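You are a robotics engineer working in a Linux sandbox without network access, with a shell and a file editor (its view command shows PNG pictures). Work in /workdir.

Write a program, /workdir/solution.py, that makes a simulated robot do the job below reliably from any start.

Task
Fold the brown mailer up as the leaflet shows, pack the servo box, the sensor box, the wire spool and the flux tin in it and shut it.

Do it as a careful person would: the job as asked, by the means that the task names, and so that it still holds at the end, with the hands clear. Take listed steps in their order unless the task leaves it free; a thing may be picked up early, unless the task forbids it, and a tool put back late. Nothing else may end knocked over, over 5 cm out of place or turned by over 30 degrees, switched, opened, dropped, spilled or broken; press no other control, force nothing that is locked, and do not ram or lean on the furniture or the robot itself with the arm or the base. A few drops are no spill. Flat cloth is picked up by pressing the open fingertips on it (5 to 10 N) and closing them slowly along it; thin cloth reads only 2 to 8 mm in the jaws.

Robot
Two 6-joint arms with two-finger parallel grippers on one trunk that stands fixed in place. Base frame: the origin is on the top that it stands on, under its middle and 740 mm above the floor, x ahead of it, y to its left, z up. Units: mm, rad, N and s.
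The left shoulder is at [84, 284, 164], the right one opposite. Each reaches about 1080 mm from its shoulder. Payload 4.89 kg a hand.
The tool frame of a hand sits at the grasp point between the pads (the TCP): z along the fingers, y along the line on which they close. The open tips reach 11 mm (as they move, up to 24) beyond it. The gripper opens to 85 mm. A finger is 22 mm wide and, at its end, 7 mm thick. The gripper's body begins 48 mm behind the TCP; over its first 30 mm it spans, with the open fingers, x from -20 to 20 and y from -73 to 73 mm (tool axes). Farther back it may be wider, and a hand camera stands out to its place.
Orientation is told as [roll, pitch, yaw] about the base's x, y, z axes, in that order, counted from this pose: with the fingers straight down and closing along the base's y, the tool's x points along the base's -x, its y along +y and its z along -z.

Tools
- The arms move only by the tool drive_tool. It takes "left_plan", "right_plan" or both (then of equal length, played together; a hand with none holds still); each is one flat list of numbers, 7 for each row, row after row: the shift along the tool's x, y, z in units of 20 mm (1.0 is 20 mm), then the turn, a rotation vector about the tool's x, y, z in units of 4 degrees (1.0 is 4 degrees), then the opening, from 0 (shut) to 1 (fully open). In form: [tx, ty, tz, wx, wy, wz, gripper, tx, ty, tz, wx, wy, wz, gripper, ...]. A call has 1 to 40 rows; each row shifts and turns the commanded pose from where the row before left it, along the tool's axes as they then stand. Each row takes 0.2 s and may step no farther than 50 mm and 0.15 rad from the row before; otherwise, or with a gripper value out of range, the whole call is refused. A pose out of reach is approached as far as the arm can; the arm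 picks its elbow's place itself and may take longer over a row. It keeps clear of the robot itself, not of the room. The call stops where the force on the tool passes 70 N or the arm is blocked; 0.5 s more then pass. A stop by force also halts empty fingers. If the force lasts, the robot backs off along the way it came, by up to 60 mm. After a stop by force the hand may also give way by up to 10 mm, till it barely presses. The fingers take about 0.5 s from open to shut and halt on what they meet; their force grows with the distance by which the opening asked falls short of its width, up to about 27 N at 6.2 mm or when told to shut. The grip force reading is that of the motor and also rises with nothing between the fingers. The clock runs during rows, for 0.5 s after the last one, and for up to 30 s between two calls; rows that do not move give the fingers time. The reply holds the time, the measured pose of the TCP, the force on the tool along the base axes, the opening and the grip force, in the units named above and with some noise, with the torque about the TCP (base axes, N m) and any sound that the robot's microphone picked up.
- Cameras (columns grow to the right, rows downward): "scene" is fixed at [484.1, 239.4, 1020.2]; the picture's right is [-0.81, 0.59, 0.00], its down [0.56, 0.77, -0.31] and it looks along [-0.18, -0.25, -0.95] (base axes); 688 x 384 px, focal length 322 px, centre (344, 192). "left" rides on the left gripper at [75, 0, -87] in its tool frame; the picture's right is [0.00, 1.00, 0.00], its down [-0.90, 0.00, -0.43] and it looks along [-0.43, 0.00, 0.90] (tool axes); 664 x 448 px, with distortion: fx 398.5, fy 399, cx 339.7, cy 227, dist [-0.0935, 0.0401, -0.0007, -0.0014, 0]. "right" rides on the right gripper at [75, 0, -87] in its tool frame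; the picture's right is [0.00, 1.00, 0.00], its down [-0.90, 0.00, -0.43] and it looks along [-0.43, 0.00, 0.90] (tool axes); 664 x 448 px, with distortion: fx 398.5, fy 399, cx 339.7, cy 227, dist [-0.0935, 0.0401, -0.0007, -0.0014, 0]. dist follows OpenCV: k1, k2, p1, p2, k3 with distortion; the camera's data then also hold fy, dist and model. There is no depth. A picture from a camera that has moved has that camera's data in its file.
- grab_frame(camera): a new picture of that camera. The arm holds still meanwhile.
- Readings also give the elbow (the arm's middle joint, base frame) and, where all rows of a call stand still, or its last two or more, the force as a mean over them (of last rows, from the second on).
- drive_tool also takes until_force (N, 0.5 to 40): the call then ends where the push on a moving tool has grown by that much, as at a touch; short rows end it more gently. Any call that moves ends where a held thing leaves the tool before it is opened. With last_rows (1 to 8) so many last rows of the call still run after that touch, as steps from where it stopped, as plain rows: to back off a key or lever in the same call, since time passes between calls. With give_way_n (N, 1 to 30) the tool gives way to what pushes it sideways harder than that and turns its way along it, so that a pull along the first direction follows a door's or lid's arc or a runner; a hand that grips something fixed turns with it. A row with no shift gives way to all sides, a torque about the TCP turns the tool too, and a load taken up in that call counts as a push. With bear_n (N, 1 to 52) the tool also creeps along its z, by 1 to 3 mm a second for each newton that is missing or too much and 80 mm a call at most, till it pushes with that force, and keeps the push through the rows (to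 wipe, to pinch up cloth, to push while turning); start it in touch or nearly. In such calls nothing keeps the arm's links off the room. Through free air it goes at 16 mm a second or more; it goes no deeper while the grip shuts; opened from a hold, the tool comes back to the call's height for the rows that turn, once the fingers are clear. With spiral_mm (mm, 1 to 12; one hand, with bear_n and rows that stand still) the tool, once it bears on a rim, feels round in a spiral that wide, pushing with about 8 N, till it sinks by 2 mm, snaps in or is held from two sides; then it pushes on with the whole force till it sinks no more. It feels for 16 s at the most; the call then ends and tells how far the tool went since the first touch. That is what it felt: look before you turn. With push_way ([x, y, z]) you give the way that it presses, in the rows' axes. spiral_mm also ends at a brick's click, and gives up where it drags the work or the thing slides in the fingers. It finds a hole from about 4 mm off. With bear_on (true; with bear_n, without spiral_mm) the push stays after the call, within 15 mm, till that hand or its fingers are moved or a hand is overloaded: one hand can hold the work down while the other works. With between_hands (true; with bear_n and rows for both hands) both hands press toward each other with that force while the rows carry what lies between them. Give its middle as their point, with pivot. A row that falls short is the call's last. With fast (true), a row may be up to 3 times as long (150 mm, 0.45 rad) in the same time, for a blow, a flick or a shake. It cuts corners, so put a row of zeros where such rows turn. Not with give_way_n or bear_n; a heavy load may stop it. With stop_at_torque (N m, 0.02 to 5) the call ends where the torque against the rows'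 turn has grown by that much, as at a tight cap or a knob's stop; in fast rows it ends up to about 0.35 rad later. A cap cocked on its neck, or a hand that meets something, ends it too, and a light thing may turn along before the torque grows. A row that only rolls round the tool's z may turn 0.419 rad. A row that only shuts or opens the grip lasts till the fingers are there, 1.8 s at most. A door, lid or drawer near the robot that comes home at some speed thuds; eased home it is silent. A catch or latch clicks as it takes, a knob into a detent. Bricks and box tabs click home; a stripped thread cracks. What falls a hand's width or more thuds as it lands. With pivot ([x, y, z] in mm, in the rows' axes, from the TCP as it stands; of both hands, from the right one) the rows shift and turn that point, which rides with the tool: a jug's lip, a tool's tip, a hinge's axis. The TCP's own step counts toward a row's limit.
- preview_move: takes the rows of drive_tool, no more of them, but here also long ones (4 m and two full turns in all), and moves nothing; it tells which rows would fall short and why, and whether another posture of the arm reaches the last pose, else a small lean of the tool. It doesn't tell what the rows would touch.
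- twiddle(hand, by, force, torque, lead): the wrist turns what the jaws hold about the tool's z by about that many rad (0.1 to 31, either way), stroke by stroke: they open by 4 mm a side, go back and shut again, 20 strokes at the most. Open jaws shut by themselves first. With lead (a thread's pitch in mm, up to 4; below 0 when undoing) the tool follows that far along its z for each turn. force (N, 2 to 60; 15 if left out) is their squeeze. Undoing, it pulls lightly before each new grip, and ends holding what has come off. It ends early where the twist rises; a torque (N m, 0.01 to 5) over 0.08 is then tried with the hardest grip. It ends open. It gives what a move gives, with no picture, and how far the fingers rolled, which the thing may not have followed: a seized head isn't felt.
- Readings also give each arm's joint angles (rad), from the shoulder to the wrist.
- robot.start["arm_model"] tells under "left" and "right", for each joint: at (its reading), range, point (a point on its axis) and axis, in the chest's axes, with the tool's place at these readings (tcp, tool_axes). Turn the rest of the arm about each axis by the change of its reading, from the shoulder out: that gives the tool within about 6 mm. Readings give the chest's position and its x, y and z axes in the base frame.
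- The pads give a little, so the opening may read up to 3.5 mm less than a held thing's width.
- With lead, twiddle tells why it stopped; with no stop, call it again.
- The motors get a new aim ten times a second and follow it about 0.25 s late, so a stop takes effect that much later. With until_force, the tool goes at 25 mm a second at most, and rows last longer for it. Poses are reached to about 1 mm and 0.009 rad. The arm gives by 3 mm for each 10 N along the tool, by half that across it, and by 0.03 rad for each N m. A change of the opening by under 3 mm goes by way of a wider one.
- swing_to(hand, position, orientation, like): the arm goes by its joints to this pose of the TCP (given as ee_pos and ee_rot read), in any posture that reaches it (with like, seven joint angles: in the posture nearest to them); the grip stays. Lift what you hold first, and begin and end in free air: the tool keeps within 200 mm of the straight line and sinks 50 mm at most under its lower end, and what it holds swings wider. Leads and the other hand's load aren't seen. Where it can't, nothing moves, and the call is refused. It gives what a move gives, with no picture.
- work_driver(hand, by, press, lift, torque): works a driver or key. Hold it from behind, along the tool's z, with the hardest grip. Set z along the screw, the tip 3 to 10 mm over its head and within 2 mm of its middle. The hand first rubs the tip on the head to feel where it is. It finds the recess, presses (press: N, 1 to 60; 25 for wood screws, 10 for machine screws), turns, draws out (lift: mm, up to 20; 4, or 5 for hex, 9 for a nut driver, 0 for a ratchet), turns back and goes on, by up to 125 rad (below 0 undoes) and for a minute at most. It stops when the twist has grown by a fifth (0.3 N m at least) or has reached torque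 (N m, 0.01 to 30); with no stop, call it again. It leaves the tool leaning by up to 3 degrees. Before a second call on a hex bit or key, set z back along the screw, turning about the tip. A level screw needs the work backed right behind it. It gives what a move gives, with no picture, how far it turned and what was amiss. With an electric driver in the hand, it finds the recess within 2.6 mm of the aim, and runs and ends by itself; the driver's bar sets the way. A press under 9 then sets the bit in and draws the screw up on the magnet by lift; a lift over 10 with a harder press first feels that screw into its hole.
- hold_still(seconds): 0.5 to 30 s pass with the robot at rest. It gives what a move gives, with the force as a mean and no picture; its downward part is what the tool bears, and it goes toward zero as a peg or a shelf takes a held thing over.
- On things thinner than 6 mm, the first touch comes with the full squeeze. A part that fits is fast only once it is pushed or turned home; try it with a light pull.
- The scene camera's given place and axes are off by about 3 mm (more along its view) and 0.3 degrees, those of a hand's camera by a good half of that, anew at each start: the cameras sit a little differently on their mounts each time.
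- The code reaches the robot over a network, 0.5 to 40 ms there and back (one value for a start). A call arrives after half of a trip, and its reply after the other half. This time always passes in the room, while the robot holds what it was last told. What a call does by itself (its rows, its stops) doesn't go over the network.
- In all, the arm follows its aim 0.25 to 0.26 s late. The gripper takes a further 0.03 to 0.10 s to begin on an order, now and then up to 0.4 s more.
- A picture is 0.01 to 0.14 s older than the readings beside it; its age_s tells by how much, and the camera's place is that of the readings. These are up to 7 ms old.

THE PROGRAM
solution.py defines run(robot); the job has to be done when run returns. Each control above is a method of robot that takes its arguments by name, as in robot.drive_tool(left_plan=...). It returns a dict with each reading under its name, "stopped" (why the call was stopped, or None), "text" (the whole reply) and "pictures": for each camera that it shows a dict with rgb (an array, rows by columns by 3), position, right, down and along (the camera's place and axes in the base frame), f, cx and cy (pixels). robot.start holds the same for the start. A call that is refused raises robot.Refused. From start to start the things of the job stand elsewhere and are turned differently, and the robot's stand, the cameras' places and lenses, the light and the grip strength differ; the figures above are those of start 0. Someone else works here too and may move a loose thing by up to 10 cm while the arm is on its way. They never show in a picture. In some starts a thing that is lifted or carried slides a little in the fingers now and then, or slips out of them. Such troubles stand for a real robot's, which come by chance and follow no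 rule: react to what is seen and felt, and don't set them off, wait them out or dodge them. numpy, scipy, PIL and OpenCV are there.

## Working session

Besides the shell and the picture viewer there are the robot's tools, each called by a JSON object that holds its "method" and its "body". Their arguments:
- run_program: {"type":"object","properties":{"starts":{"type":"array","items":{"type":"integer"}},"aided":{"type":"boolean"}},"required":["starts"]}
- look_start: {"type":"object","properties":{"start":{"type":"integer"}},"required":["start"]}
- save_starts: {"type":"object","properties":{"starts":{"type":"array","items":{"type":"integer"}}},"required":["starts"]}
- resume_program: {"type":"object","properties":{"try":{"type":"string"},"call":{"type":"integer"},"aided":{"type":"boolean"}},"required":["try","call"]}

Start 0 reads:
time: 0.0
left_ee_pos: [337.8, 333.5, 304.7]
left_ee_rot: [0.0, 0.0, 0.0]
left_force: [-1.3, -0.6, -0.1]
left_torque: [0.01, 0.0, 0.0]
left_gripper_width: 85.1
left_grip_force: 0.0
left_joint angles: [-0.178, -0.579, 0.0, 2.082, 1.501, 1.571, -0.178]
left_elbow: [-168.9, 371.9, 521.3]
right_ee_pos: [474.1, 24.8, 290.6]
right_ee_rot: [0.0, 0.0, 0.0]
right_force: [0.6, -0.2, -0.1]
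right_torque: [-0.02, 0.02, 0.03]
right_gripper_width: 85.0
right_grip_force: 0.0
right_joint angles: [0.599, 0.246, 0.0, 1.438, 1.682, 1.571, 0.599]
right_elbow: [139.5, -356.5, 578.0]
chest position: [0.0, -0.1, 164.0]
chest axes: [[1.0, -0.0002, 0.0], [0.0002, 1.0, 0.0], [0.0, 0.0, 1.0]]
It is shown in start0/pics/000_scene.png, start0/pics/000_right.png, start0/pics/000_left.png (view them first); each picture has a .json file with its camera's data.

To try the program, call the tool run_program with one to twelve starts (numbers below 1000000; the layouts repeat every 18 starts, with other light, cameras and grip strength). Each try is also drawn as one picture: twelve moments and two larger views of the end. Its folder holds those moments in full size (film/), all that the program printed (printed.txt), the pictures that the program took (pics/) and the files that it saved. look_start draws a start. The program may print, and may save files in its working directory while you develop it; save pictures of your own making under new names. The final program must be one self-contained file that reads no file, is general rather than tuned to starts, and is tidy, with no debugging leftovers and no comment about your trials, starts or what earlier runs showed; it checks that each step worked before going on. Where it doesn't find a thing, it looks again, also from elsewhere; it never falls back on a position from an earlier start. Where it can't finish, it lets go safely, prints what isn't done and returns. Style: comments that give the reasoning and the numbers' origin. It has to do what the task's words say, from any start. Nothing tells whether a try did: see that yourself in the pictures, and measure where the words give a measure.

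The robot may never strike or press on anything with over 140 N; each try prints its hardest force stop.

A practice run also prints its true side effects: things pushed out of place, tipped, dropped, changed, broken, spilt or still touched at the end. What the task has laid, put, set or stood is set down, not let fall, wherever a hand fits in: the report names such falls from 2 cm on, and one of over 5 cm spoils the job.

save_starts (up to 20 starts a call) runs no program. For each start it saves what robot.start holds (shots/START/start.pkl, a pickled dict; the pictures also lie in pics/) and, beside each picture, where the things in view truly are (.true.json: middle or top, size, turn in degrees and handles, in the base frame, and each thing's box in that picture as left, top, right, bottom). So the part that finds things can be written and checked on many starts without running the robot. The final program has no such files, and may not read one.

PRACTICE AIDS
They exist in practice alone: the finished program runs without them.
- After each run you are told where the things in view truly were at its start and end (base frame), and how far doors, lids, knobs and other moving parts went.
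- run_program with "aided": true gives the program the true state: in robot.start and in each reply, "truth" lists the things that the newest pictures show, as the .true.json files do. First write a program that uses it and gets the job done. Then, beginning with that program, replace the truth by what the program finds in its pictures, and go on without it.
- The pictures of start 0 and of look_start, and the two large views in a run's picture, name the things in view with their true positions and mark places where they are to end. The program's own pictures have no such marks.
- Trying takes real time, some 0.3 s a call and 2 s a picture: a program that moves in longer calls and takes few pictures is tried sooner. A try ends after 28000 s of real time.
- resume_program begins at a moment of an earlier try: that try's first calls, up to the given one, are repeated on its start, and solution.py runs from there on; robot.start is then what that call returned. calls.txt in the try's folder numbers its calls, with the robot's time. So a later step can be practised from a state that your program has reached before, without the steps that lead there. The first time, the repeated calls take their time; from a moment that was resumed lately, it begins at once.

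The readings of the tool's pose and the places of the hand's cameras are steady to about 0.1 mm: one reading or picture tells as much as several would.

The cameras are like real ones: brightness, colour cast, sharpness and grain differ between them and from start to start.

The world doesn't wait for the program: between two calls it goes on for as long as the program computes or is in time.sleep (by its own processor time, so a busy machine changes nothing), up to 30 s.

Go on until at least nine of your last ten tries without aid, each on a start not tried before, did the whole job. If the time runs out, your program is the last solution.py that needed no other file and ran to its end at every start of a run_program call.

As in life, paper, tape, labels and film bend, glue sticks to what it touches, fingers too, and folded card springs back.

```bash
cd /workdir; ls -laR . | head -50; cat start0/pics/*.json; nproc; free -g; python3 -V; pip list 2>/dev/null
```

```text
.:
total 16
drwxr-xr-x  4 agent agent 4096 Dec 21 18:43 .
drwxr-xr-x 22 root  root  4096 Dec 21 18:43 ..
drwxr-xr-x  2 agent agent 4096 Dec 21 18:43 pics
drwxr-xr-x  3 agent agent 4096 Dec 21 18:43 start0

./pics:
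total 8
drwxr-xr-x 2 agent agent 4096 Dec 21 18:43 .
drwxr-xr-x 4 agent agent 4096 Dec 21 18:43 ..

./start0:
total 12
drwxr-xr-x 3 agent agent 4096 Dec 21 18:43 .
drwxr-xr-x 4 agent agent 4096 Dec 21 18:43 ..
drwxr-xr-x 2 agent agent 4096 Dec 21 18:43 pics

./start0/pics:
total 1048
drwxr-xr-x 2 agent agent   4096 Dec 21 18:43 .
drwxr-xr-x 3 agent agent   4096 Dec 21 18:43 ..
-rw-r--r-- 1 agent agent    270 Jan  1  1970 000_left.json
-rw-r--r-- 1 agent agent 345689 Jan  1  1970 000_left.png
-rw-r--r-- 1 agent agent    268 Jan  1  1970 000_right.json
-rw-r--r-- 1 agent agent 334464 Jan  1  1970 000_right.png
-rw-r--r-- 1 agent agent    196 Jan  1  1970 000_scene.json
-rw-r--r-- 1 agent agent 364579 Jan  1  1970 000_scene.png
{"position": [262.7, 333.8, 391.8], "right": [0.0003, 1.0, 0.0005], "down": [0.903, -0.0005, 0.4297], "along": [0.4297, 0.0003, -0.903], "f": 398.5, "cx": 339.7, "cy": 227.0, "fy": 399.0, "dist": [-0.0935, 0.0401, -0.0007, -0.0014, 0], "model": "radial", "age_s": 0.026}{"position": [399.8, 24.5, 377.9], "right": [-0.0, 1.0, 0.001], "down": [0.9027, -0.0004, 0.4302], "along": [0.4302, 0.0009, -0.9027], "f": 398.5, "cx": 339.7, "cy": 227.0, "fy": 399.0, "dist": [-0.0935, 0.0401, -0.0007, -0.0014, 0], "model": "radial", "age_s": 0.041}{"position": [484.1, 239.4, 1020.2], "right": [-0.8058, 0.5922, 0.0], "down": [0.5634, 0.7667, -0.3079], "along": [-0.1823, -0.2481, -0.9514], "f": 322.2, "cx": 344.0, "cy": 192.0, "age_s": 0.016}2
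               total        used        free      shared  buff/cache   available
Mem:               3           0           3           0           0           3
Swap:              0           0           0
Python 3.13.15
```

View /workdir/start0/pics/000_scene.png

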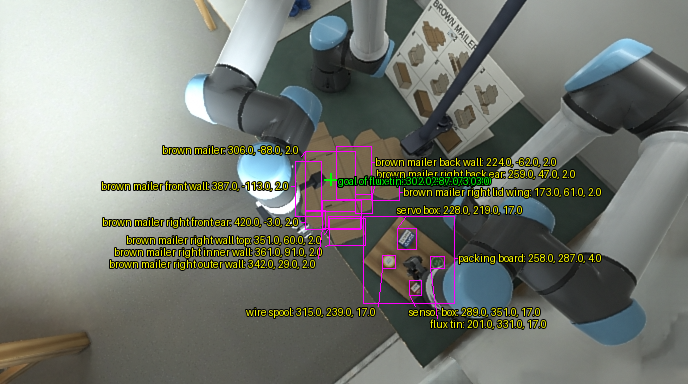

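View /workdir/start0/pics/000_right.png

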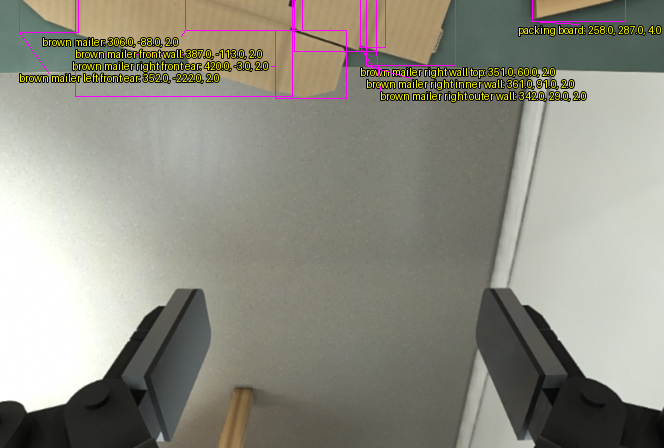

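View /workdir/start0/pics/000_left.png

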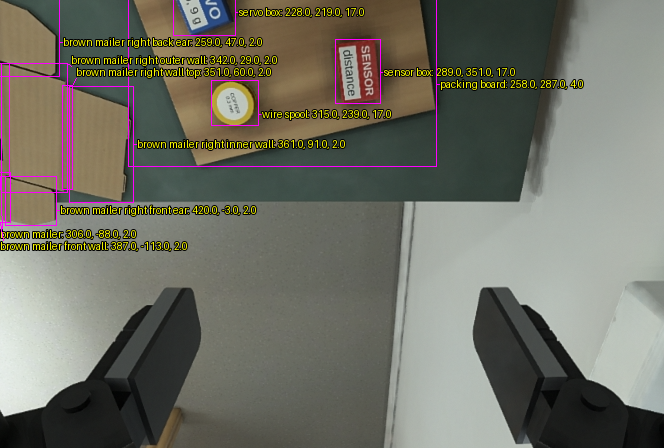

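{"method": "save_starts", "body": {"starts": [0,1,2,3,4,5,6,7,8,9,10,11,12,13,14,15,16,17]}}

```text
shots/0: start.pkl, pics/000_scene.true.json, pics/000_right.true.json, pics/000_left.true.json
shots/1: start.pkl, pics/000_scene.true.json, pics/000_right.true.json, pics/000_left.true.json
shots/2: start.pkl, pics/000_scene.true.json, pics/000_right.true.json, pics/000_left.true.json
shots/3: start.pkl, pics/000_scene.true.json, pics/000_right.true.json, pics/000_left.true.json
start 4: the simulator could not run this start; take another
shots/5: start.pkl, pics/000_scene.true.json, pics/000_right.true.json, pics/000_left.true.json
shots/6: start.pkl, pics/000_scene.true.json, pics/000_right.true.json, pics/000_left.true.json
shots/7: start.pkl, pics/000_scene.true.json, pics/000_right.true.json, pics/000_left.true.json
shots/8: start.pkl, pics/000_scene.true.json, pics/000_right.true.json, pics/000_left.true.json
shots/9: start.pkl, pics/000_scene.true.json, pics/000_right.true.json, pics/000_left.true.json
shots/10: start.pkl, pics/000_scene.true.json, pics/000_right.true.json, pics/000_left.true.json
shots/11: start.pkl, pics/000_scene.true.json, pics/000_right.true.json, pics/000_left.true.json
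shots/12: start.pkl, pics/000_scene.true.json, pics/000_right.true.json, pics/000_left.true.json
start 13: the simulator could not run this start; take another
shots/14: start.pkl, pics/000_scene.true.json, pics/000_right.true.json, pics/000_left.true.json
shots/15: start.pkl, pics/000_scene.true.json, pics/000_right.true.json, pics/000_left.true.json
shots/16: start.pkl, pics/000_scene.true.json, pics/000_right.true.json, pics/000_left.true.json
shots/17: start.pkl, pics/000_scene.true.json, pics/000_right.true.json, pics/000_left.true.json
```

```bash
cd /workdir; ls -R shots | head -40; python3 -c "
import numpy, scipy, cv2, PIL
print(numpy.__version__, scipy.__version__, cv2.__version__, PIL.__version__)
try:
    import matplotlib; print(matplotlib.__version__)
except Exception as e: print(e)
"
```

```text
shots:
0
1
10
11
12
14
15
16
17
2
3
5
6
7
8
9

shots/0:
pics
start.pkl

shots/0/pics:
000_left.json
000_left.png
000_left.true.json
000_right.json
000_right.png
000_right.true.json
000_scene.json
000_scene.png
000_scene.true.json

shots/1:
pics
start.pkl

shots/1/pics:
000_left.json
000_left.png
2.3.5 1.16.1 4.12.0 12.3.0
No module named 'matplotlib'
```

```bash
cd /workdir; cat shots/0/pics/000_scene.true.json; echo; python3 -c "
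import pickle,pprint
d=pickle.load(open('shots/0/start.pkl','rb'))
for k,v in d.items():
    if k=='pictures': print(k,{c:list(p.keys()) for c,p in v.items()})
    else: print(k, pprint.pformat(v,width=200,compact=True))
"
python3 -c "
from PIL import Image
import glob
ids=[0,1,2,3,5,6,7,8,9,10,11,12,14,15,16,17]
for part in range(2):
    W=Image.new('RGB',(688*2,384*4))
    for i,s in enumerate(ids[part*8:part*8+8]):
        W.paste(Image.open(f'shots/{s}/pics/000_scene.png'),((i%2)*688,(i//2)*384))
    W.save(f'pics/all{part}.png')
"
```

```text
{"time_s": 0.0, "things": [{"name": "brown mailer", "centre": [306.0, -88.0, 2.0], "size": [186.0, 113.0, 3.0], "yaw": 73.0, "tilt": 0, "foot_top_z": [0.0, 3.0], "box": [305, 151, 355, 211]}, {"name": "servo box", "centre": [228.0, 219.0, 17.0], "size": [52.0, 36.0, 18.0], "yaw": 17.0, "tilt": 0, "foot_top_z": [8.0, 26.0], "box": [397, 228, 416, 249]}, {"name": "brown mailer inside", "top": [302.0, -87.0, 3.0], "size": [142.0, 86.0], "yaw": 73.0}, {"name": "sensor box", "centre": [289.0, 351.0, 17.0], "size": [50.0, 34.0, 17.0], "yaw": 7.0, "tilt": 0, "foot_top_z": [8.0, 25.0], "box": [409, 280, 421, 295]}, {"name": "wire spool", "centre": [315.0, 239.0, 17.0], "size": [38.0, 38.0, 18.0], "yaw": 13.0, "tilt": 0, "foot_top_z": [8.0, 26.0], "box": [382, 255, 395, 268]}, {"name": "flux tin", "centre": [201.0, 331.0, 17.0], "size": [39.0, 39.0, 17.0], "yaw": 33.0, "tilt": 0, "foot_top_z": [8.0, 25.0], "box": [430, 256, 444, 268]}, {"name": "brown mailer right front ear", "centre": [420.0, -3.0, 2.0], "handles": [[422.0, 17.0, 2.0]], "moves": "turns", "axis": [0.96, -0.3, 0.0], "pivot": [414.0, -27.0, 2.0], "now": -0.0, "shut_open": [90.0, 0.0], "box": [305, 210, 325, 229]}, {"name": "packing board", "centre": [258.0, 287.0, 4.0],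 "size": [190.0, 240.0, 8.0], "yaw": 13.0, "tilt": 0, "foot_top_z": [0.0, 8.0], "box": [363, 216, 454, 303]}, {"name": "brown mailer right wall top", "centre": [351.0, 60.0, 2.0], "moves": "turns", "axis": [0.96, -0.3, 0.0], "pivot": [350.0, 57.0, 2.0], "now": 0.0, "shut_open": [90.0, 0.0], "box": [328, 216, 360, 229]}, {"name": "brown mailer right inner wall", "centre": [361.0, 91.0, 2.0], "handles": [[367.0, 110.0, 2.0]], "moves": "turns", "axis": [0.96, -0.3, 0.0], "pivot": [352.0, 63.0, 2.0], "now": 0.0, "shut_open": [90.0, 0.0], "box": [329, 218, 365, 245]}, {"name": "brown mailer right outer wall", "centre": [342.0, 29.0, 2.0], "moves": "turns", "axis": [0.96, -0.3, 0.0], "pivot": [333.0, 1.0, 2.0], "now": -0.0, "shut_open": [90.0, 0.0], "box": [322, 200, 361, 228]}, {"name": "brown mailer front wall", "centre": [387.0, -113.0, 2.0], "moves": "turns", "axis": [-0.3, -0.96, 0.0], "pivot": [359.0, -104.0, 2.0], "now": 0.0, "shut_open": [90.0, 0.0], "box": [295, 161, 321, 216]}, {"name": "brown mailer right back ear", "centre": [259.0, 47.0, 2.0], "handles": [[269.0, 64.0, 2.0]], "moves": "turns", "axis": [0.96, -0.3, 0.0], "pivot": [250.0, 24.0, 2.0], "now": 0.0, "shut_open": [90.0, 0.0], "box": [355, 194, 372, 213]}, {"name": "brown mailer back wall", "centre": [224.0, -62.0, 2.0], "moves": "turns", "axis": [0.3, 0.96, 0.0], "pivot": [252.0, -71.0, 2.0], "now": -0.0, "shut_open": [90.0, 0.0], "box": [336, 146, 371, 199]}, {"name": "brown mailer left front ear", "centre": [352.0, -222.0, 2.0], "handles": [[343.0, -240.0, 2.0]], "moves": "turns", "axis": [-0.96, 0.3, 0.0], "pivot": [361.0, -199.0, 2.0], "now": -0.0, "shut_open": [90.0, 0.0]}, {"name": "brown mailer right lid wing", "centre": [173.0, 61.0, 2.0], "handles": [[168.0, 83.0, 2.0]], "moves": "turns", "axis":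 [0.96, -0.3, 0.0], "pivot": [169.0, 40.0, 2.0], "now": 0.0, "shut_open": [90.0, 0.0], "box": [371, 182, 399, 200]}]}
stopped None
text ('time: 0.0\n'
 'left_ee_pos: [337.8, 333.5, 304.7]\n'
 'left_ee_rot: [0.0, 0.0, 0.0]\n'
 'left_force: [-1.3, -0.6, -0.1]\n'
 'left_torque: [0.01, 0.0, 0.0]\n'
 'left_gripper_width: 85.1\n'
 'left_grip_force: 0.0\n'
 'left_joint angles: [-0.178, -0.579, 0.0, 2.082, 1.501, 1.571, -0.178]\n'
 'left_elbow: [-168.9, 371.9, 521.3]\n'
 'right_ee_pos: [474.1, 24.8, 290.6]\n'
 'right_ee_rot: [0.0, 0.0, 0.0]\n'
 'right_force: [0.6, -0.2, -0.1]\n'
 'right_torque: [-0.02, 0.02, 0.03]\n'
 'right_gripper_width: 85.0\n'
 'right_grip_force: 0.0\n'
 'right_joint angles: [0.599, 0.246, 0.0, 1.438, 1.682, 1.571, 0.599]\n'
 'right_elbow: [139.5, -356.5, 578.0]\n'
 'chest position: [0.0, -0.1, 164.0]\n'
 'chest axes: [[1.0, -0.0002, 0.0], [0.0002, 1.0, 0.0], [0.0, 0.0, 1.0]]')
time 0.0
left_ee_pos [337.8, 333.5, 304.7]
left_ee_rot [0.0, 0.0, 0.0]
left_force [-1.3, -0.6, -0.1]
left_torque [0.01, 0.0, 0.0]
left_gripper_width 85.1
left_grip_force 0.0
left_joint angles [-0.178, -0.579, 0.0, 2.082, 1.501, 1.571, -0.178]
left_elbow [-168.9, 371.9, 521.3]
right_ee_pos [474.1, 24.8, 290.6]
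right_ee_rot [0.0, 0.0, 0.0]
right_force [0.6, -0.2, -0.1]
right_torque [-0.02, 0.02, 0.03]
right_gripper_width 85.0
right_grip_force 0.0
right_joint angles [0.599, 0.246, 0.0, 1.438, 1.682, 1.571, 0.599]
right_elbow [139.5, -356.5, 578.0]
chest position [0.0, -0.1, 164.0]
chest axes [[1.0, -0.0002, 0.0], [0.0002, 1.0, 0.0], [0.0, 0.0, 1.0]]
pictures {'scene': ['position', 'right', 'down', 'along', 'f', 'cx', 'cy', 'age_s', 'rgb'], 'right': ['position', 'right', 'down', 'along', 'f', 'cx', 'cy', 'fy', 'dist', 'model', 'age_s', 'rgb'], 'left': ['position', 'right', 'down', 'along', 'f', 'cx', 'cy', 'fy', 'dist', 'model', 'age_s', 'rgb']}
arm_model {'left': {'at': [-0.17733, -0.58015, 0.0, 2.08131, 1.50151, 1.5708, -0.1775],
          'axis': [[0.0, 0.0, -1.0], [-0.1764, 0.9843, 0.0], [0.0, 0.0, 0.0], [-0.1764, 0.9843, 0.0], [0.1764, -0.9843, 0.0], [0.9843, 0.1764, 0.0002], [-0.0002, 0.0, 1.0]],
          'point': [[60.0, 420.0, 0.0], [84.3, 284.2, 0.0], [84.3, 284.2, 0.0], [-168.1, 372.0, 355.5], [216.8, 441.0, 382.7], [239.3, 316.0, 382.7], [337.7, 333.6, 282.8]],
          'range': [[-2.96706, 2.96706], [-1.65806, 1.95477], [0.0, 0.0], [0.03491, 2.86234], [-1.15192, 4.76475], [-2.96706, 2.96706], [-3.05433, 3.05433]],
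          'slides': [False, False, False, False, False, False, False],
          'tcp': [337.7, 333.6, 140.7],
          'tool_axes': [[-1.0, 0.0002, -0.0002], [0.0002, 1.0, 0.0], [0.0002, 0.0, -1.0]]},
 'right': {'at': [0.59882, 0.24522, 0.0, 1.43728, 1.68302, 1.5708, 0.599],
           'axis': [[0.0, 0.0, 1.0], [-0.5637, 0.826, 0.0], [0.0, 0.0, 0.0], [-0.5637, 0.826, 0.0], [0.5637, -0.826, 0.0], [-0.826, -0.5637, -0.0004], [0.0004, 0.0003, -1.0]],
           'point': [[60.0, -420.0, 0.0], [-17.8, -306.0, 0.0], [-17.8, -306.0, 0.0], [141.3, -356.1, 412.3], [463.1, -136.5, 368.6], [391.5, -31.6, 368.6], [474.1, 24.8, 268.7]],
           'range': [[-2.96706, 2.96706], [-1.65806, 1.95477], [0.0, 0.0], [0.03491, 2.86234], [-1.15192, 4.76475], [-2.96706, 2.96706], [-3.05433, 3.05433]],
           'slides': [False, False, False, False, False, False, False],
           'tcp': [474.2, 24.9, 126.6],
           'tool_axes': [[-1.0, 0.0001, -0.0004], [0.0001, 1.0, 0.0003], [0.0004, 0.0003, -1.0]]}}
```

View /workdir/pics/all0.png

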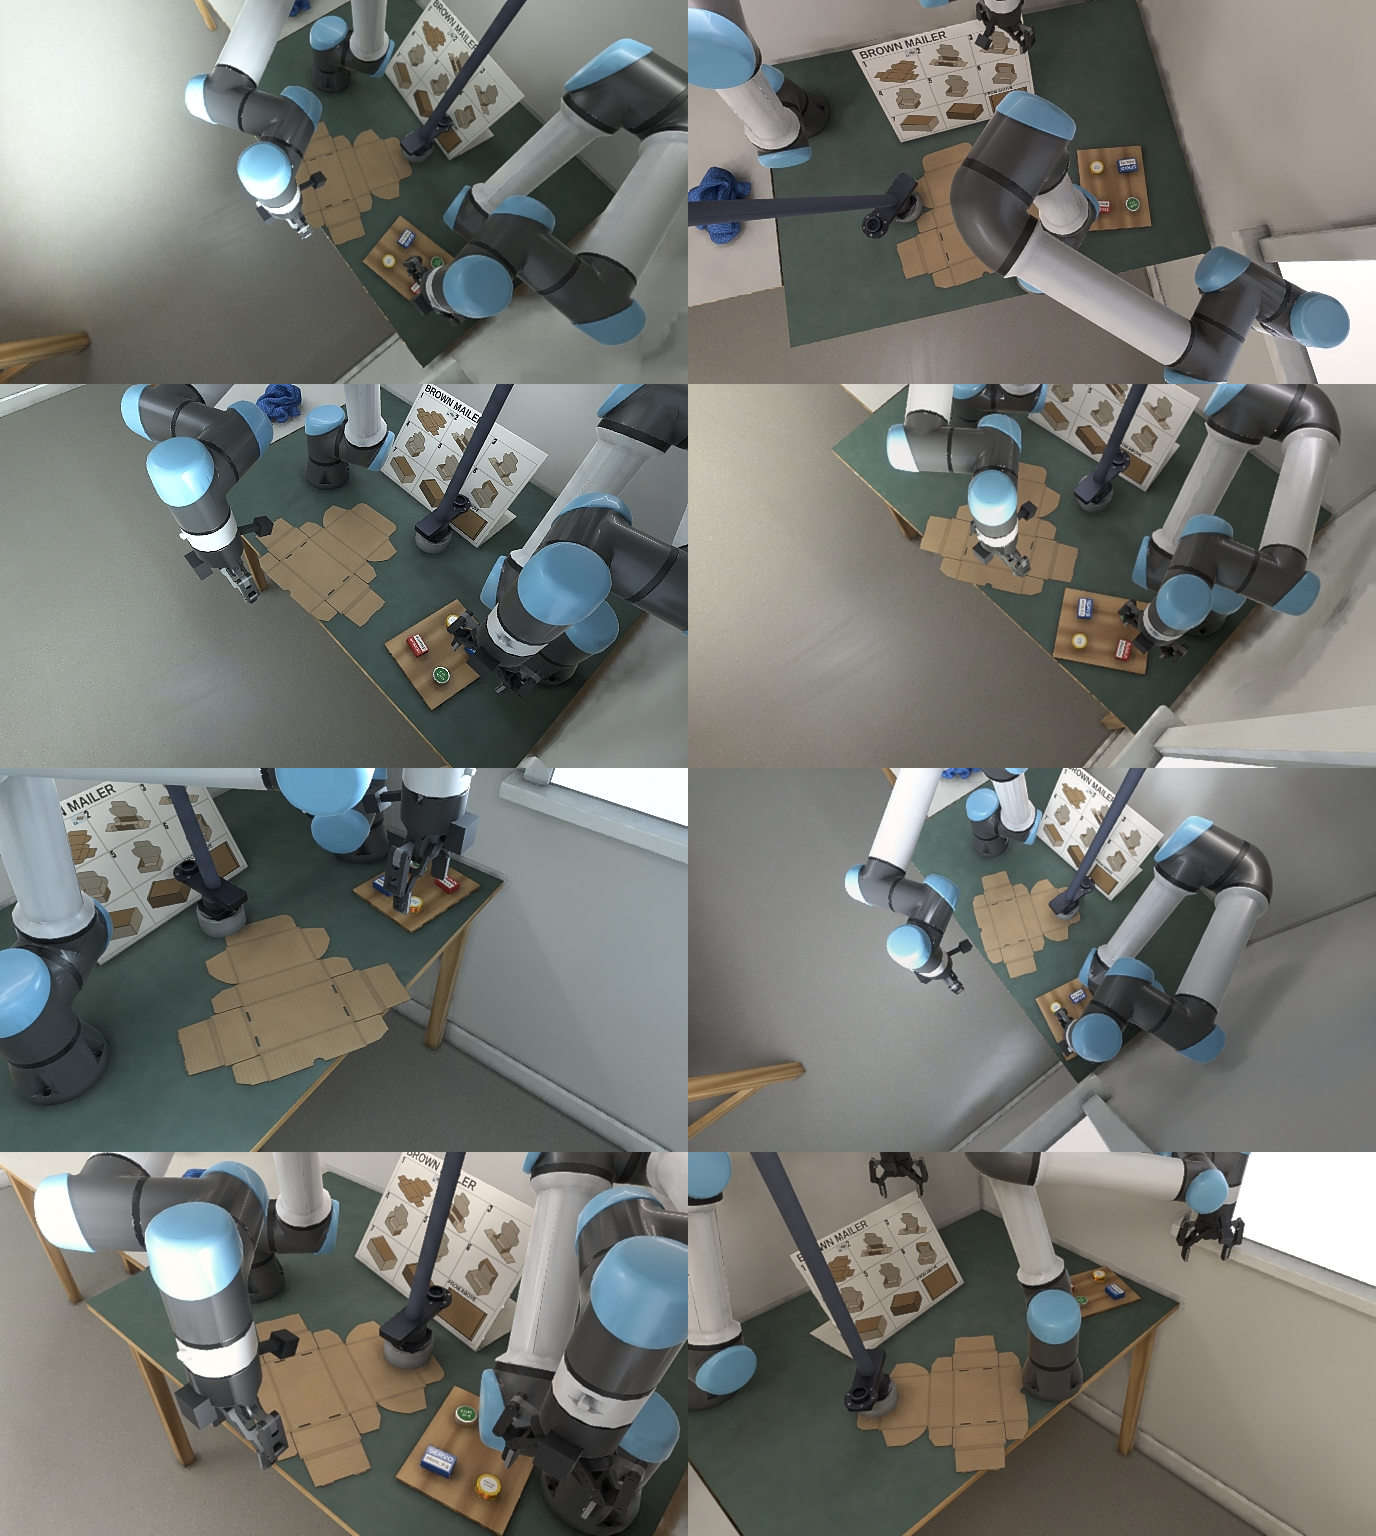

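View /workdir/pics/all1.png

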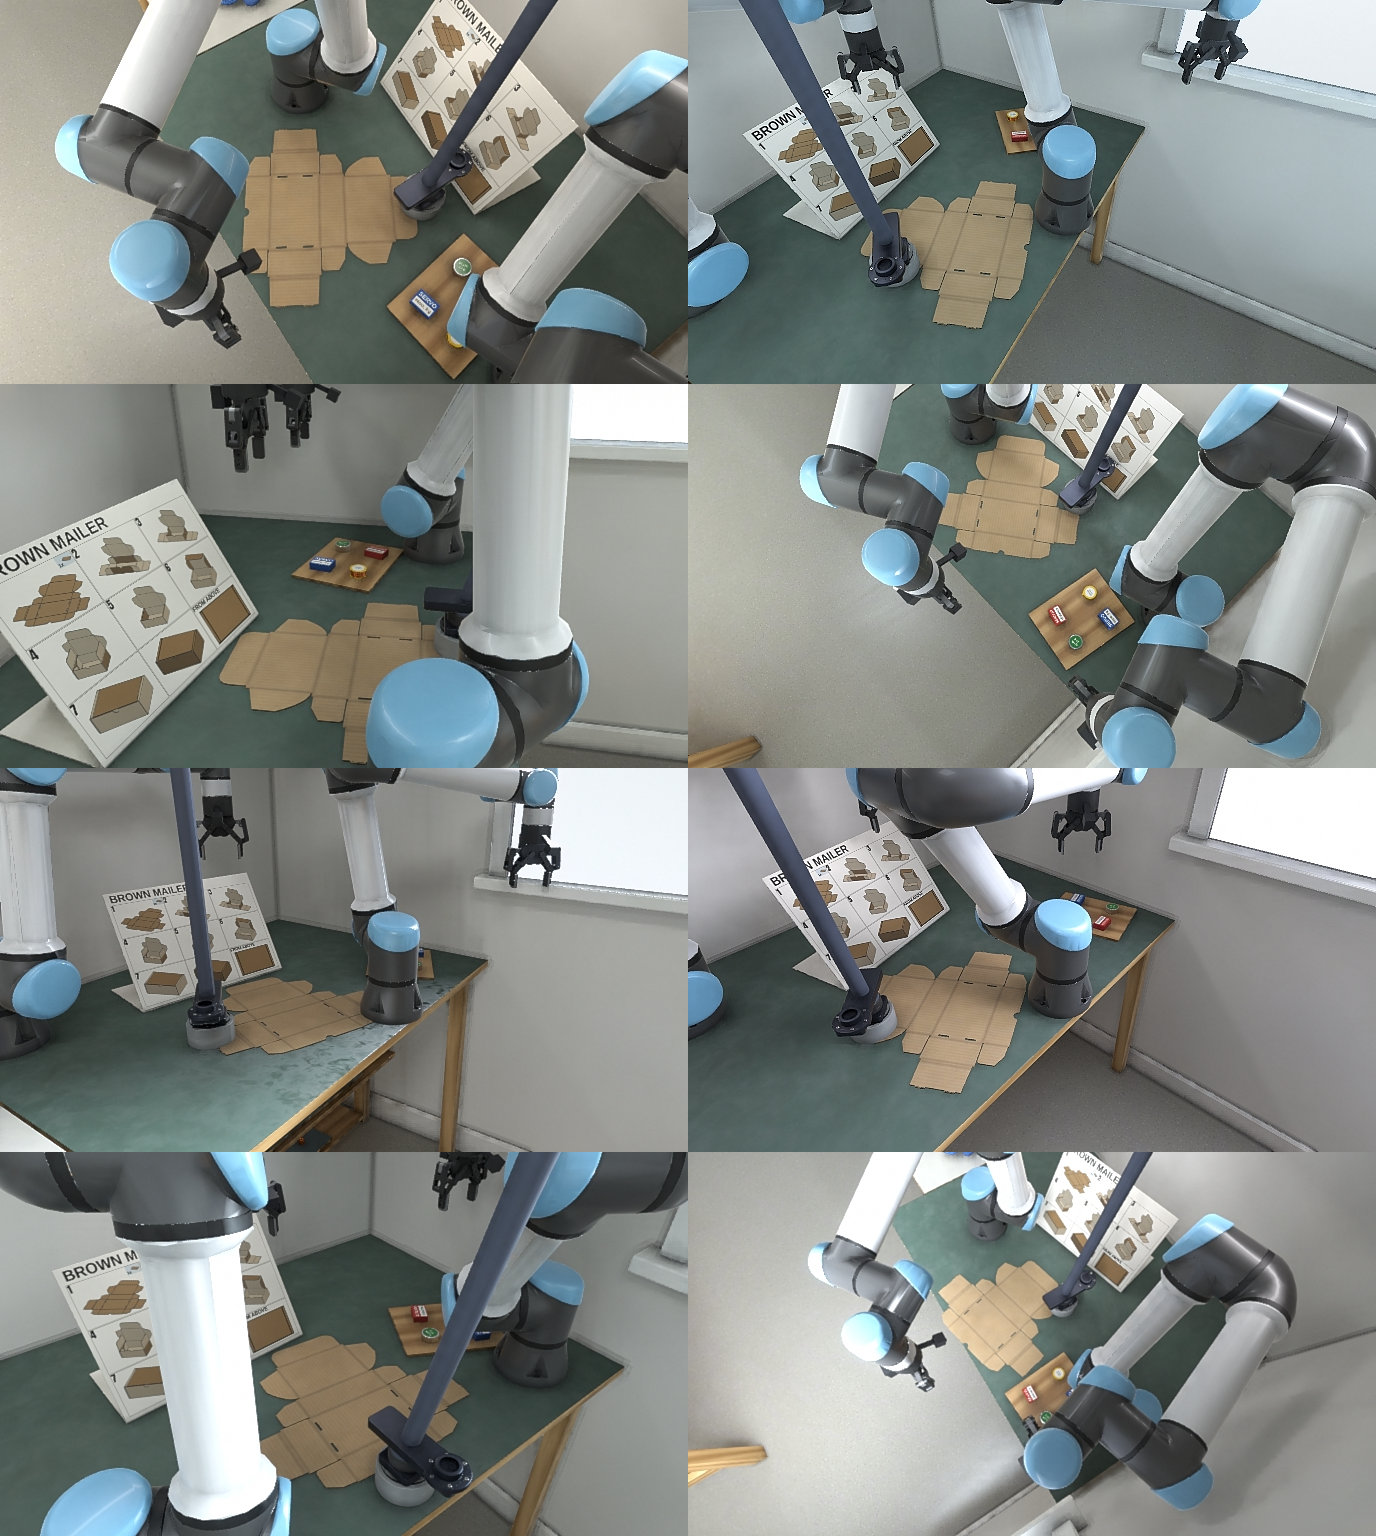

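```bash
cd /workdir; cat > tab.py <<'E'
import json,pickle,glob,numpy as np
for s in [0,1,2,3,5,6,7,8,9,10,11,12,14,15,16,17]:
    T={}
    for c in ['scene','left','right']:
        for t in json.load(open(f'shots/{s}/pics/000_{c}.true.json'))['things']: T[t['name']]=t
    d=pickle.load(open(f'shots/{s}/start.pkl','rb'))
    print('=====',s,'L',d['left_ee_pos'],d['left_ee_rot'],'R',d['right_ee_pos'],d['right_ee_rot'], 'cam',d['pictures']['scene']['position'],d['pictures']['scene']['f'],d['pictures']['scene']['rgb'].shape, d['pictures']['left']['rgb'].shape,d['pictures']['left']['f'])
    print(d['arm_model']['left']['point'][0],d['arm_model']['right']['point'][0],d['chest position'],d['left_joint angles'],d['right_joint angles'])
    for n,t in T.items():
        if 'size' in t: print('  ',n,t.get('centre',t.get('top')),t['size'],t['yaw'])
E
python3 tab.py
```

```text
===== 0 L [337.8, 333.5, 304.7] [0.0, 0.0, 0.0] R [474.1, 24.8, 290.6] [0.0, 0.0, 0.0] cam [ 484.1  239.4 1020.2] 322.2 (384, 688, 3) (448, 664, 3) 398.5
[60.0, 420.0, 0.0] [60.0, -420.0, 0.0] [0.0, -0.1, 164.0] [-0.178, -0.579, 0.0, 2.082, 1.501, 1.571, -0.178] [0.599, 0.246, 0.0, 1.438, 1.682, 1.571, 0.599]
   brown mailer [306.0, -88.0, 2.0] [186.0, 113.0, 3.0] 73.0
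   servo box [228.0, 219.0, 17.0] [52.0, 36.0, 18.0] 17.0
   brown mailer inside [302.0, -87.0, 3.0] [142.0, 86.0] 73.0
   sensor box [289.0, 351.0, 17.0] [50.0, 34.0, 17.0] 7.0
   wire spool [315.0, 239.0, 17.0] [38.0, 38.0, 18.0] 13.0
   flux tin [201.0, 331.0, 17.0] [39.0, 39.0, 17.0] 33.0
   packing board [258.0, 287.0, 4.0] [190.0, 240.0, 8.0] 13.0
===== 1 L [470.3, -65.2, 269.2] [0.0, 0.0, 0.0] R [205.2, -782.8, 270.6] [0.0, 0.0, 0.0] cam [  51.1 -404.8 1126.2] 391.8 (384, 688, 3) (448, 664, 3) 398.5
[60.0, 420.0, 0.0] [60.0, -420.0, 0.0] [-0.1, -0.1, 164.0] [0.656, 0.319, 0.0, 1.396, 1.716, 1.571, 0.656] [-1.539, -0.288, 0.0, 2.009, 1.723, 1.571, -1.539]
   brown mailer [32.0, -217.0, 2.0] [186.0, 113.0, 3.0] -38.0
   servo box [443.0, -481.0, 17.0] [52.0, 36.0, 18.0] 131.0
   sensor box [297.0, -478.0, 17.0] [50.0, 34.0, 17.0] 121.0
   wire spool [389.0, -409.0, 17.0] [38.0, 38.0, 18.0] 127.0
   flux tin [351.0, -550.0, 17.0] [39.0, 39.0, 17.0] 147.0
   mailer leaflet [367.0, 54.0, 133.0] [420.0, 193.0, 265.0] -42.0
   packing board [368.0, -481.0, 4.0] [190.0, 240.0, 8.0] 127.0
===== 2 L [337.1, 334.1, 287.9] [0.0, 0.0, 0.0] R [557.2, -64.3, 293.1] [0.002, 0.0, 0.0] cam [632.1 333.8 893.7] 367.4 (384, 688, 3) (448, 664, 3) 398.5
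[60.0, 420.0, 0.0] [60.0, -420.0, 0.0] [-0.1, 0.0, 163.9] [-0.18, -0.585, 0.0, 2.126, 1.541, 1.571, -0.18] [0.4, 0.253, 0.0, 1.421, 1.676, 1.569, 0.4]
   brown mailer [323.0, -148.0, 2.0] [186.0, 113.0, 3.0] 96.0
   servo box [182.0, 310.0, 17.0] [52.0, 36.0, 18.0] -95.0
   brown mailer inside [319.0, -149.0, 3.0] [142.0, 86.0] 96.0
   sensor box [282.0, 203.0, 17.0] [50.0, 34.0, 17.0] -105.0
   wire spool [168.0, 221.0, 17.0] [38.0, 38.0, 18.0] -99.0
   flux tin [296.0, 292.0, 17.0] [39.0, 39.0, 17.0] -79.0
   packing board [234.0, 256.0, 4.0] [190.0, 240.0, 8.0] -99.0
===== 3 L [306.9, 362.4, 319.4] [0.0, 0.0, 0.0] R [387.3, 33.9, 331.1] [0.0, 0.0, 0.0] cam [ 612.1  335.3 1349.9] 518.5 (384, 688, 3) (448, 664, 3) 398.5
[60.0, 420.0, 0.0] [60.0, -420.0, 0.0] [-0.0, 0.0, 164.1] [-0.328, -0.691, 0.0, 2.082, 1.391, 1.571, -0.328] [0.705, 0.12, 0.0, 1.482, 1.604, 1.571, 0.705]
   brown mailer [302.0, -85.0, 2.0] [186.0, 113.0, 3.0] 120.0
   servo box [269.0, 204.0, 17.0] [52.0, 36.0, 18.0] 36.0
   brown mailer inside [298.0, -87.0, 3.0] [142.0, 86.0] 120.0
   sensor box [284.0, 349.0, 17.0] [50.0, 34.0, 17.0] 26.0
   wire spool [345.0, 252.0, 17.0] [38.0, 38.0, 18.0] 32.0
   flux tin [208.0, 301.0, 17.0] [39.0, 39.0, 17.0] 52.0
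   packing board [275.0, 279.0, 4.0] [190.0, 240.0, 8.0] 32.0
===== 5 L [294.3, 372.7, 252.1] [0.002, -0.002, 0.0] R [474.7, 3.0, 339.0] [0.0, 0.0, 0.0] cam [ 722.6 -474.9  766.8] 503.2 (384, 688, 3) (448, 664, 3) 398.5
[60.0, 420.0, 0.0] [60.0, -420.0, 0.0] [-0.1, 0.2, 164.0] [-0.396, -0.764, 0.0, 2.276, 1.513, 1.571, -0.396] [0.567, 0.201, 0.0, 1.368, 1.569, 1.571, 0.567]
   brown mailer [302.0, -85.0, 2.0] [186.0, 113.0, 3.0] 62.0
   servo box [219.0, 314.0, 17.0] [52.0, 36.0, 18.0] -6.0
   brown mailer inside [298.0, -83.0, 3.0] [142.0, 86.0] 62.0
   sensor box [327.0, 413.0, 17.0] [50.0, 34.0, 17.0] -16.0
   wire spool [307.0, 299.0, 17.0] [38.0, 38.0, 18.0] -10.0
   flux tin [238.0, 428.0, 17.0] [39.0, 39.0, 17.0] 10.0
   packing board [273.0, 366.0, 4.0] [190.0, 240.0, 8.0] -10.0
===== 6 L [306.1, 362.8, 305.0] [0.0, 0.0, 0.0] R [474.0, 24.5, 271.6] [0.0, -0.002, 0.0] cam [ 380.7  285.6 1089.2] 295.1 (384, 688, 3) (448, 664, 3) 398.5
[60.0, 420.0, 0.0] [60.0, -420.0, 0.0] [0.0, -0.2, 164.1] [-0.332, -0.7, 0.0, 2.122, 1.422, 1.571, -0.332] [0.599, 0.251, 0.0, 1.48, 1.731, 1.571, 0.599]
   brown mailer [213.0, -89.0, 2.0] [186.0, 113.0, 3.0] 70.0
   servo box [183.0, 296.0, 17.0] [52.0, 36.0, 18.0] -7.0
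   brown mailer inside [209.0, -88.0, 3.0] [142.0, 86.0] 70.0
   sensor box [293.0, 392.0, 17.0] [50.0, 34.0, 17.0] -17.0
   wire spool [271.0, 279.0, 17.0] [38.0, 38.0, 18.0] -11.0
   flux tin [205.0, 409.0, 17.0] [39.0, 39.0, 17.0] 9.0
   packing board [238.0, 346.0, 4.0] [190.0, 240.0, 8.0] -11.0
===== 7 L [282.4, 381.6, 280.6] [0.0, 0.0, 0.0] R [468.3, 76.5, 272.9] [0.0, 0.0, 0.0] cam [657.3 419.4 807.3] 523.2 (384, 688, 3) (448, 664, 3) 398.5
[60.0, 420.0, 0.0] [60.0, -420.0, 0.0] [0.1, 0.0, 163.9] [-0.464, -0.801, 0.0, 2.211, 1.41, 1.571, -0.464] [0.672, 0.335, 0.0, 1.365, 1.7, 1.571, 0.672]
   brown mailer [212.0, -92.0, 2.0] [186.0, 113.0, 3.0] 62.0
   servo box [186.0, 205.0, 17.0] [52.0, 36.0, 18.0] 103.0
   brown mailer inside [209.0, -90.0, 3.0] [142.0, 86.0] 62.0
   wire spool [172.0, 294.0, 17.0] [38.0, 38.0, 18.0] 99.0
   flux tin [73.0, 187.0, 17.0] [39.0, 39.0, 17.0] 119.0
   packing board [120.0, 240.0, 4.0] [190.0, 240.0, 8.0] 99.0
===== 8 L [473.4, -37.8, 301.7] [0.0, 0.0, 0.0] R [205.0, -786.1, 259.5] [0.0, 0.0, 0.0] cam [-852.5 -341.2  942.9] 527.5 (384, 688, 3) (448, 664, 3) 398.5
[60.0, 420.0, 0.0] [60.0, -420.0, 0.0] [0.2, -0.1, 164.0] [0.618, 0.265, 0.0, 1.384, 1.649, 1.571, 0.618] [-1.541, -0.274, 0.0, 2.028, 1.754, 1.571, -1.541]
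   brown mailer [13.0, -237.0, 2.0] [186.0, 113.0, 3.0] 5.0
   servo box [397.0, -625.0, 17.0] [52.0, 36.0, 18.0] 28.0
   brown mailer inside [13.0, -233.0, 3.0] [142.0, 86.0] 5.0
   sensor box [433.0, -483.0, 17.0] [50.0, 34.0, 17.0] 18.0
   wire spool [479.0, -589.0, 17.0] [38.0, 38.0, 18.0] 24.0
   flux tin [351.0, -520.0, 17.0] [39.0, 39.0, 17.0] 44.0
   mailer leaflet [367.0, 27.0, 133.0] [420.0, 193.0, 265.0] -37.0
   packing board [414.0, -552.0, 4.0] [190.0, 240.0, 8.0] 24.0
===== 9 L [302.0, 366.5, 333.2] [0.002, -0.002, 0.0] R [474.5, 19.4, 247.6] [0.0, 0.0, 0.0] cam [384.8 246.2 996.4] 466.2 (384, 688, 3) (448, 664, 3) 398.5
[60.0, 420.0, 0.0] [60.0, -420.0, 0.0] [0.1, 0.2, 164.1] [-0.354, -0.702, 0.0, 2.049, 1.349, 1.571, -0.354] [0.592, 0.253, 0.0, 1.538, 1.791, 1.571, 0.592]
   brown mailer [252.0, -144.0, 2.0] [186.0, 113.0, 3.0] 57.0
   servo box [146.0, 192.0, 17.0] [52.0, 36.0, 18.0] 101.0
   brown mailer inside [249.0, -142.0, 3.0] [142.0, 86.0] 57.0
   wire spool [135.0, 281.0, 17.0] [38.0, 38.0, 18.0] 97.0
   flux tin [32.0, 177.0, 17.0] [39.0, 39.0, 17.0] 117.0
   packing board [81.0, 229.0, 4.0] [190.0, 240.0, 8.0] 97.0
===== 10 L [388.0, -19.7, 246.4] [0.0, 0.0, 0.0] R [163.4, -804.0, 278.2] [0.0, 0.0, 0.0] cam [-593.3 -143.6  743.7] 393.0 (384, 688, 3) (448, 664, 3) 398.5
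[60.0, 420.0, 0.0] [60.0, -420.0, 0.0] [-0.0, -0.2, 164.1] [0.682, 0.122, 0.0, 1.698, 1.822, 1.571, 0.682] [-1.651, -0.272, 0.0, 1.979, 1.707, 1.571, -1.651]
   brown mailer [21.0, -196.0, 2.0] [186.0, 113.0, 3.0] -24.0
   servo box [506.0, -485.0, 17.0] [52.0, 36.0, 18.0] 91.0
   brown mailer inside [22.0, -192.0, 3.0] [142.0, 86.0] -24.0
   sensor box [397.0, -389.0, 17.0] [50.0, 34.0, 17.0] 81.0
   wire spool [512.0, -395.0, 17.0] [38.0, 38.0, 18.0] 87.0
   flux tin [391.0, -479.0, 17.0] [39.0, 39.0, 17.0] 107.0
   mailer leaflet [341.0, 66.0, 133.0] [420.0, 193.0, 265.0] -41.0
===== 11 L [386.0, -44.4, 317.1] [0.0, 0.0, 0.0] R [390.8, -402.5, 276.1] [0.0, 0.0, 0.0] cam [ 75.3 799.4 541. ] 520.6 (384, 688, 3) (448, 664, 3) 398.5
[60.0, 420.0, 0.0] [60.0, -420.0, 0.0] [-0.0, -0.1, 164.2] [0.721, 0.141, 0.0, 1.494, 1.637, 1.571, 0.721] [-0.365, -0.459, 0.0, 2.1, 1.639, 1.571, -0.365]
   brown mailer [126.0, 80.0, 2.0] [186.0, 113.0, 3.0] -87.0
   servo box [312.0, -266.0, 17.0] [52.0, 36.0, 18.0] 170.0
   brown mailer inside [130.0, 81.0, 3.0] [142.0, 86.0] -87.0
   sensor box [197.0, -355.0, 17.0] [50.0, 34.0, 17.0] 160.0
   wire spool [225.0, -244.0, 17.0] [38.0, 38.0, 18.0] 166.0
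   flux tin [284.0, -377.0, 17.0] [39.0, 39.0, 17.0] -174.0
   packing board [254.0, -313.0, 4.0] [190.0, 240.0, 8.0] 166.0
   mailer leaflet [528.0, 144.0, 133.0] [420.0, 193.0, 265.0] -100.0
===== 12 L [402.0, 391.2, 320.1] [0.0, 0.0, 0.0] R [474.5, -6.8, 257.1] [0.0, 0.0, 0.0] cam [ 415.3  232.4 1038.8] 356.6 (384, 688, 3) (448, 664, 3) 398.5
[60.0, 420.0, 0.0] [60.0, -420.0, 0.0] [0.1, 0.0, 164.1] [-0.318, -0.428, 0.0, 1.969, 1.541, 1.571, -0.318] [0.553, 0.204, 0.0, 1.574, 1.778, 1.571, 0.553]
   brown mailer [200.0, -107.0, 2.0] [186.0, 113.0, 3.0] 127.0
   servo box [203.0, 317.0, 17.0] [52.0, 36.0, 18.0] -96.0
   brown mailer inside [197.0, -110.0, 3.0] [142.0, 86.0] 127.0
   sensor box [302.0, 209.0, 17.0] [50.0, 34.0, 17.0] -106.0
   wire spool [188.0, 228.0, 17.0] [38.0, 38.0, 18.0] -100.0
   flux tin [317.0, 298.0, 17.0] [39.0, 39.0, 17.0] -80.0
   packing board [255.0, 263.0, 4.0] [190.0, 240.0, 8.0] -100.0
===== 14 L [386.5, -36.5, 338.7] [0.0, 0.0, 0.0] R [196.3, -825.9, 271.6] [0.0, 0.0, 0.0] cam [-1057.3   -92.3   552.8] 527.5 (384, 688, 3) (448, 664, 3) 398.5
[60.0, 420.0, 0.0] [60.0, -420.0, 0.0] [0.1, 0.1, 164.0] [0.709, 0.126, 0.0, 1.459, 1.583, 1.571, 0.709] [-1.566, -0.188, 0.0, 1.934, 1.745, 1.571, -1.566]
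   brown mailer [56.0, -205.0, 2.0] [186.0, 113.0, 3.0] -65.0
   servo box [420.0, -596.0, 17.0] [52.0, 36.0, 18.0] 77.0
   brown mailer inside [60.0, -203.0, 3.0] [142.0, 86.0] -65.0
   sensor box [336.0, -476.0, 17.0] [50.0, 34.0, 17.0] 67.0
   wire spool [446.0, -510.0, 17.0] [38.0, 38.0, 18.0] 73.0
   flux tin [310.0, -562.0, 17.0] [39.0, 39.0, 17.0] 93.0
   mailer leaflet [361.0, 45.0, 133.0] [420.0, 193.0, 265.0] -56.0
   packing board [376.0, -535.0, 4.0] [190.0, 240.0, 8.0] 73.0
===== 15 L [386.0, -42.6, 302.0] [0.0, 0.0, 0.0] R [343.0, -501.8, 245.7] [0.0, 0.0, 0.0] cam [-647.2 -294.3  671.5] 411.8 (384, 688, 3) (448, 664, 3) 398.5
[60.0, 420.0, 0.0] [60.0, -420.0, 0.0] [-0.1, 0.0, 164.0] [0.717, 0.141, 0.0, 1.532, 1.676, 1.571, 0.717] [-0.754, -0.567, 0.0, 2.227, 1.66, 1.571, -0.754]
   brown mailer [32.0, -207.0, 2.0] [186.0, 113.0, 3.0] -16.0
   servo box [476.0, -533.0, 17.0] [52.0, 36.0, 18.0] 152.0
   brown mailer inside [34.0, -203.0, 3.0] [142.0, 86.0] -16.0
   sensor box [339.0, -583.0, 17.0] [50.0, 34.0, 17.0] 142.0
   wire spool [399.0, -485.0, 17.0] [38.0, 38.0, 18.0] 148.0
   flux tin [415.0, -631.0, 17.0] [39.0, 39.0, 17.0] 168.0
   mailer leaflet [352.0, 60.0, 133.0] [420.0, 193.0, 265.0] -32.0
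   packing board [406.0, -560.0, 4.0] [190.0, 240.0, 8.0] 148.0
===== 16 L [474.6, -11.2, 264.9] [0.0, 0.0, 0.002] R [337.3, -449.0, 275.1] [-0.004, 0.0, 0.002] cam [-357.8  400.7  690.6] 500.3 (384, 688, 3) (448, 664, 3) 398.5
[60.0, 420.0, 0.0] [60.0, -420.0, 0.0] [-0.1, 0.1, 163.9] [0.579, 0.232, 0.0, 1.52, 1.752, 1.571, 0.579] [-0.604, -0.623, 0.0, 2.175, 1.553, 1.573, -0.606]
   brown mailer [149.0, -39.0, 2.0] [186.0, 113.0, 3.0] -96.0
   servo box [196.0, -413.0, 17.0] [52.0, 36.0, 18.0] -25.0
   brown mailer inside [153.0, -40.0, 3.0] [142.0, 86.0] -96.0
   sensor box [330.0, -356.0, 17.0] [50.0, 34.0, 17.0] -35.0
   wire spool [275.0, -456.0, 17.0] [38.0, 38.0, 18.0] -29.0
   flux tin [252.0, -312.0, 17.0] [39.0, 39.0, 17.0] -9.0
   mailer leaflet [527.0, 122.0, 133.0] [420.0, 193.0, 265.0] -86.0
   packing board [264.0, -382.0, 4.0] [190.0, 240.0, 8.0] -29.0
===== 17 L [316.4, 354.0, 321.3] [0.0, 0.0, 0.0] R [474.0, 28.3, 254.3] [0.0, 0.0, 0.0] cam [ 318.2  307.8 1052.9] 318.2 (384, 688, 3) (448, 664, 3) 398.5
[60.0, 420.0, 0.0] [60.0, -420.0, 0.0] [-0.0, -0.2, 164.0] [-0.279, -0.654, 0.0, 2.066, 1.412, 1.571, -0.279] [0.604, 0.265, 0.0, 1.506, 1.772, 1.571, 0.604]
   brown mailer [253.0, -73.0, 2.0] [186.0, 113.0, 3.0] 103.0
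   servo box [146.0, 293.0, 17.0] [52.0, 36.0, 18.0] -83.0
   brown mailer inside [249.0, -74.0, 3.0] [142.0, 86.0] 103.0
   sensor box [266.0, 209.0, 17.0] [50.0, 34.0, 17.0] -93.0
   wire spool [151.0, 203.0, 17.0] [38.0, 38.0, 18.0] -87.0
   flux tin [261.0, 299.0, 17.0] [39.0, 39.0, 17.0] -67.0
   packing board [208.0, 251.0, 4.0] [190.0, 240.0, 8.0] -87.0
```

```bash
cd /workdir; python3 -c "
from PIL import Image
im=Image.open('shots/11/pics/000_scene.png').crop((0,80,280,384)).resize((280*4,304*4),Image.LANCZOS); im.save('pics/leaf11.png')
im=Image.open('shots/5/pics/000_scene.png').crop((150,60,430,340)).resize((280*4,280*4),Image.LANCZOS); im.save('pics/m5.png')
ids=[0,1,2,3,5,6,7,8,9,10,11,12,14,15,16,17]
for part in range(2):
    W=Image.new('RGB',(400*4,270*4))
    for i,s in enumerate(ids[part*8:part*8+8]):
        W.paste(Image.open(f'shots/{s}/pics/000_left.png').resize((400,270)),((i%2)*800,(i//2)*270))
        W.paste(Image.open(f'shots/{s}/pics/000_right.png').resize((400,270)),((i%2)*800+400,(i//2)*270))
    W.save(f'pics/hall{part}.png')
"
```

```text
(no output)
```

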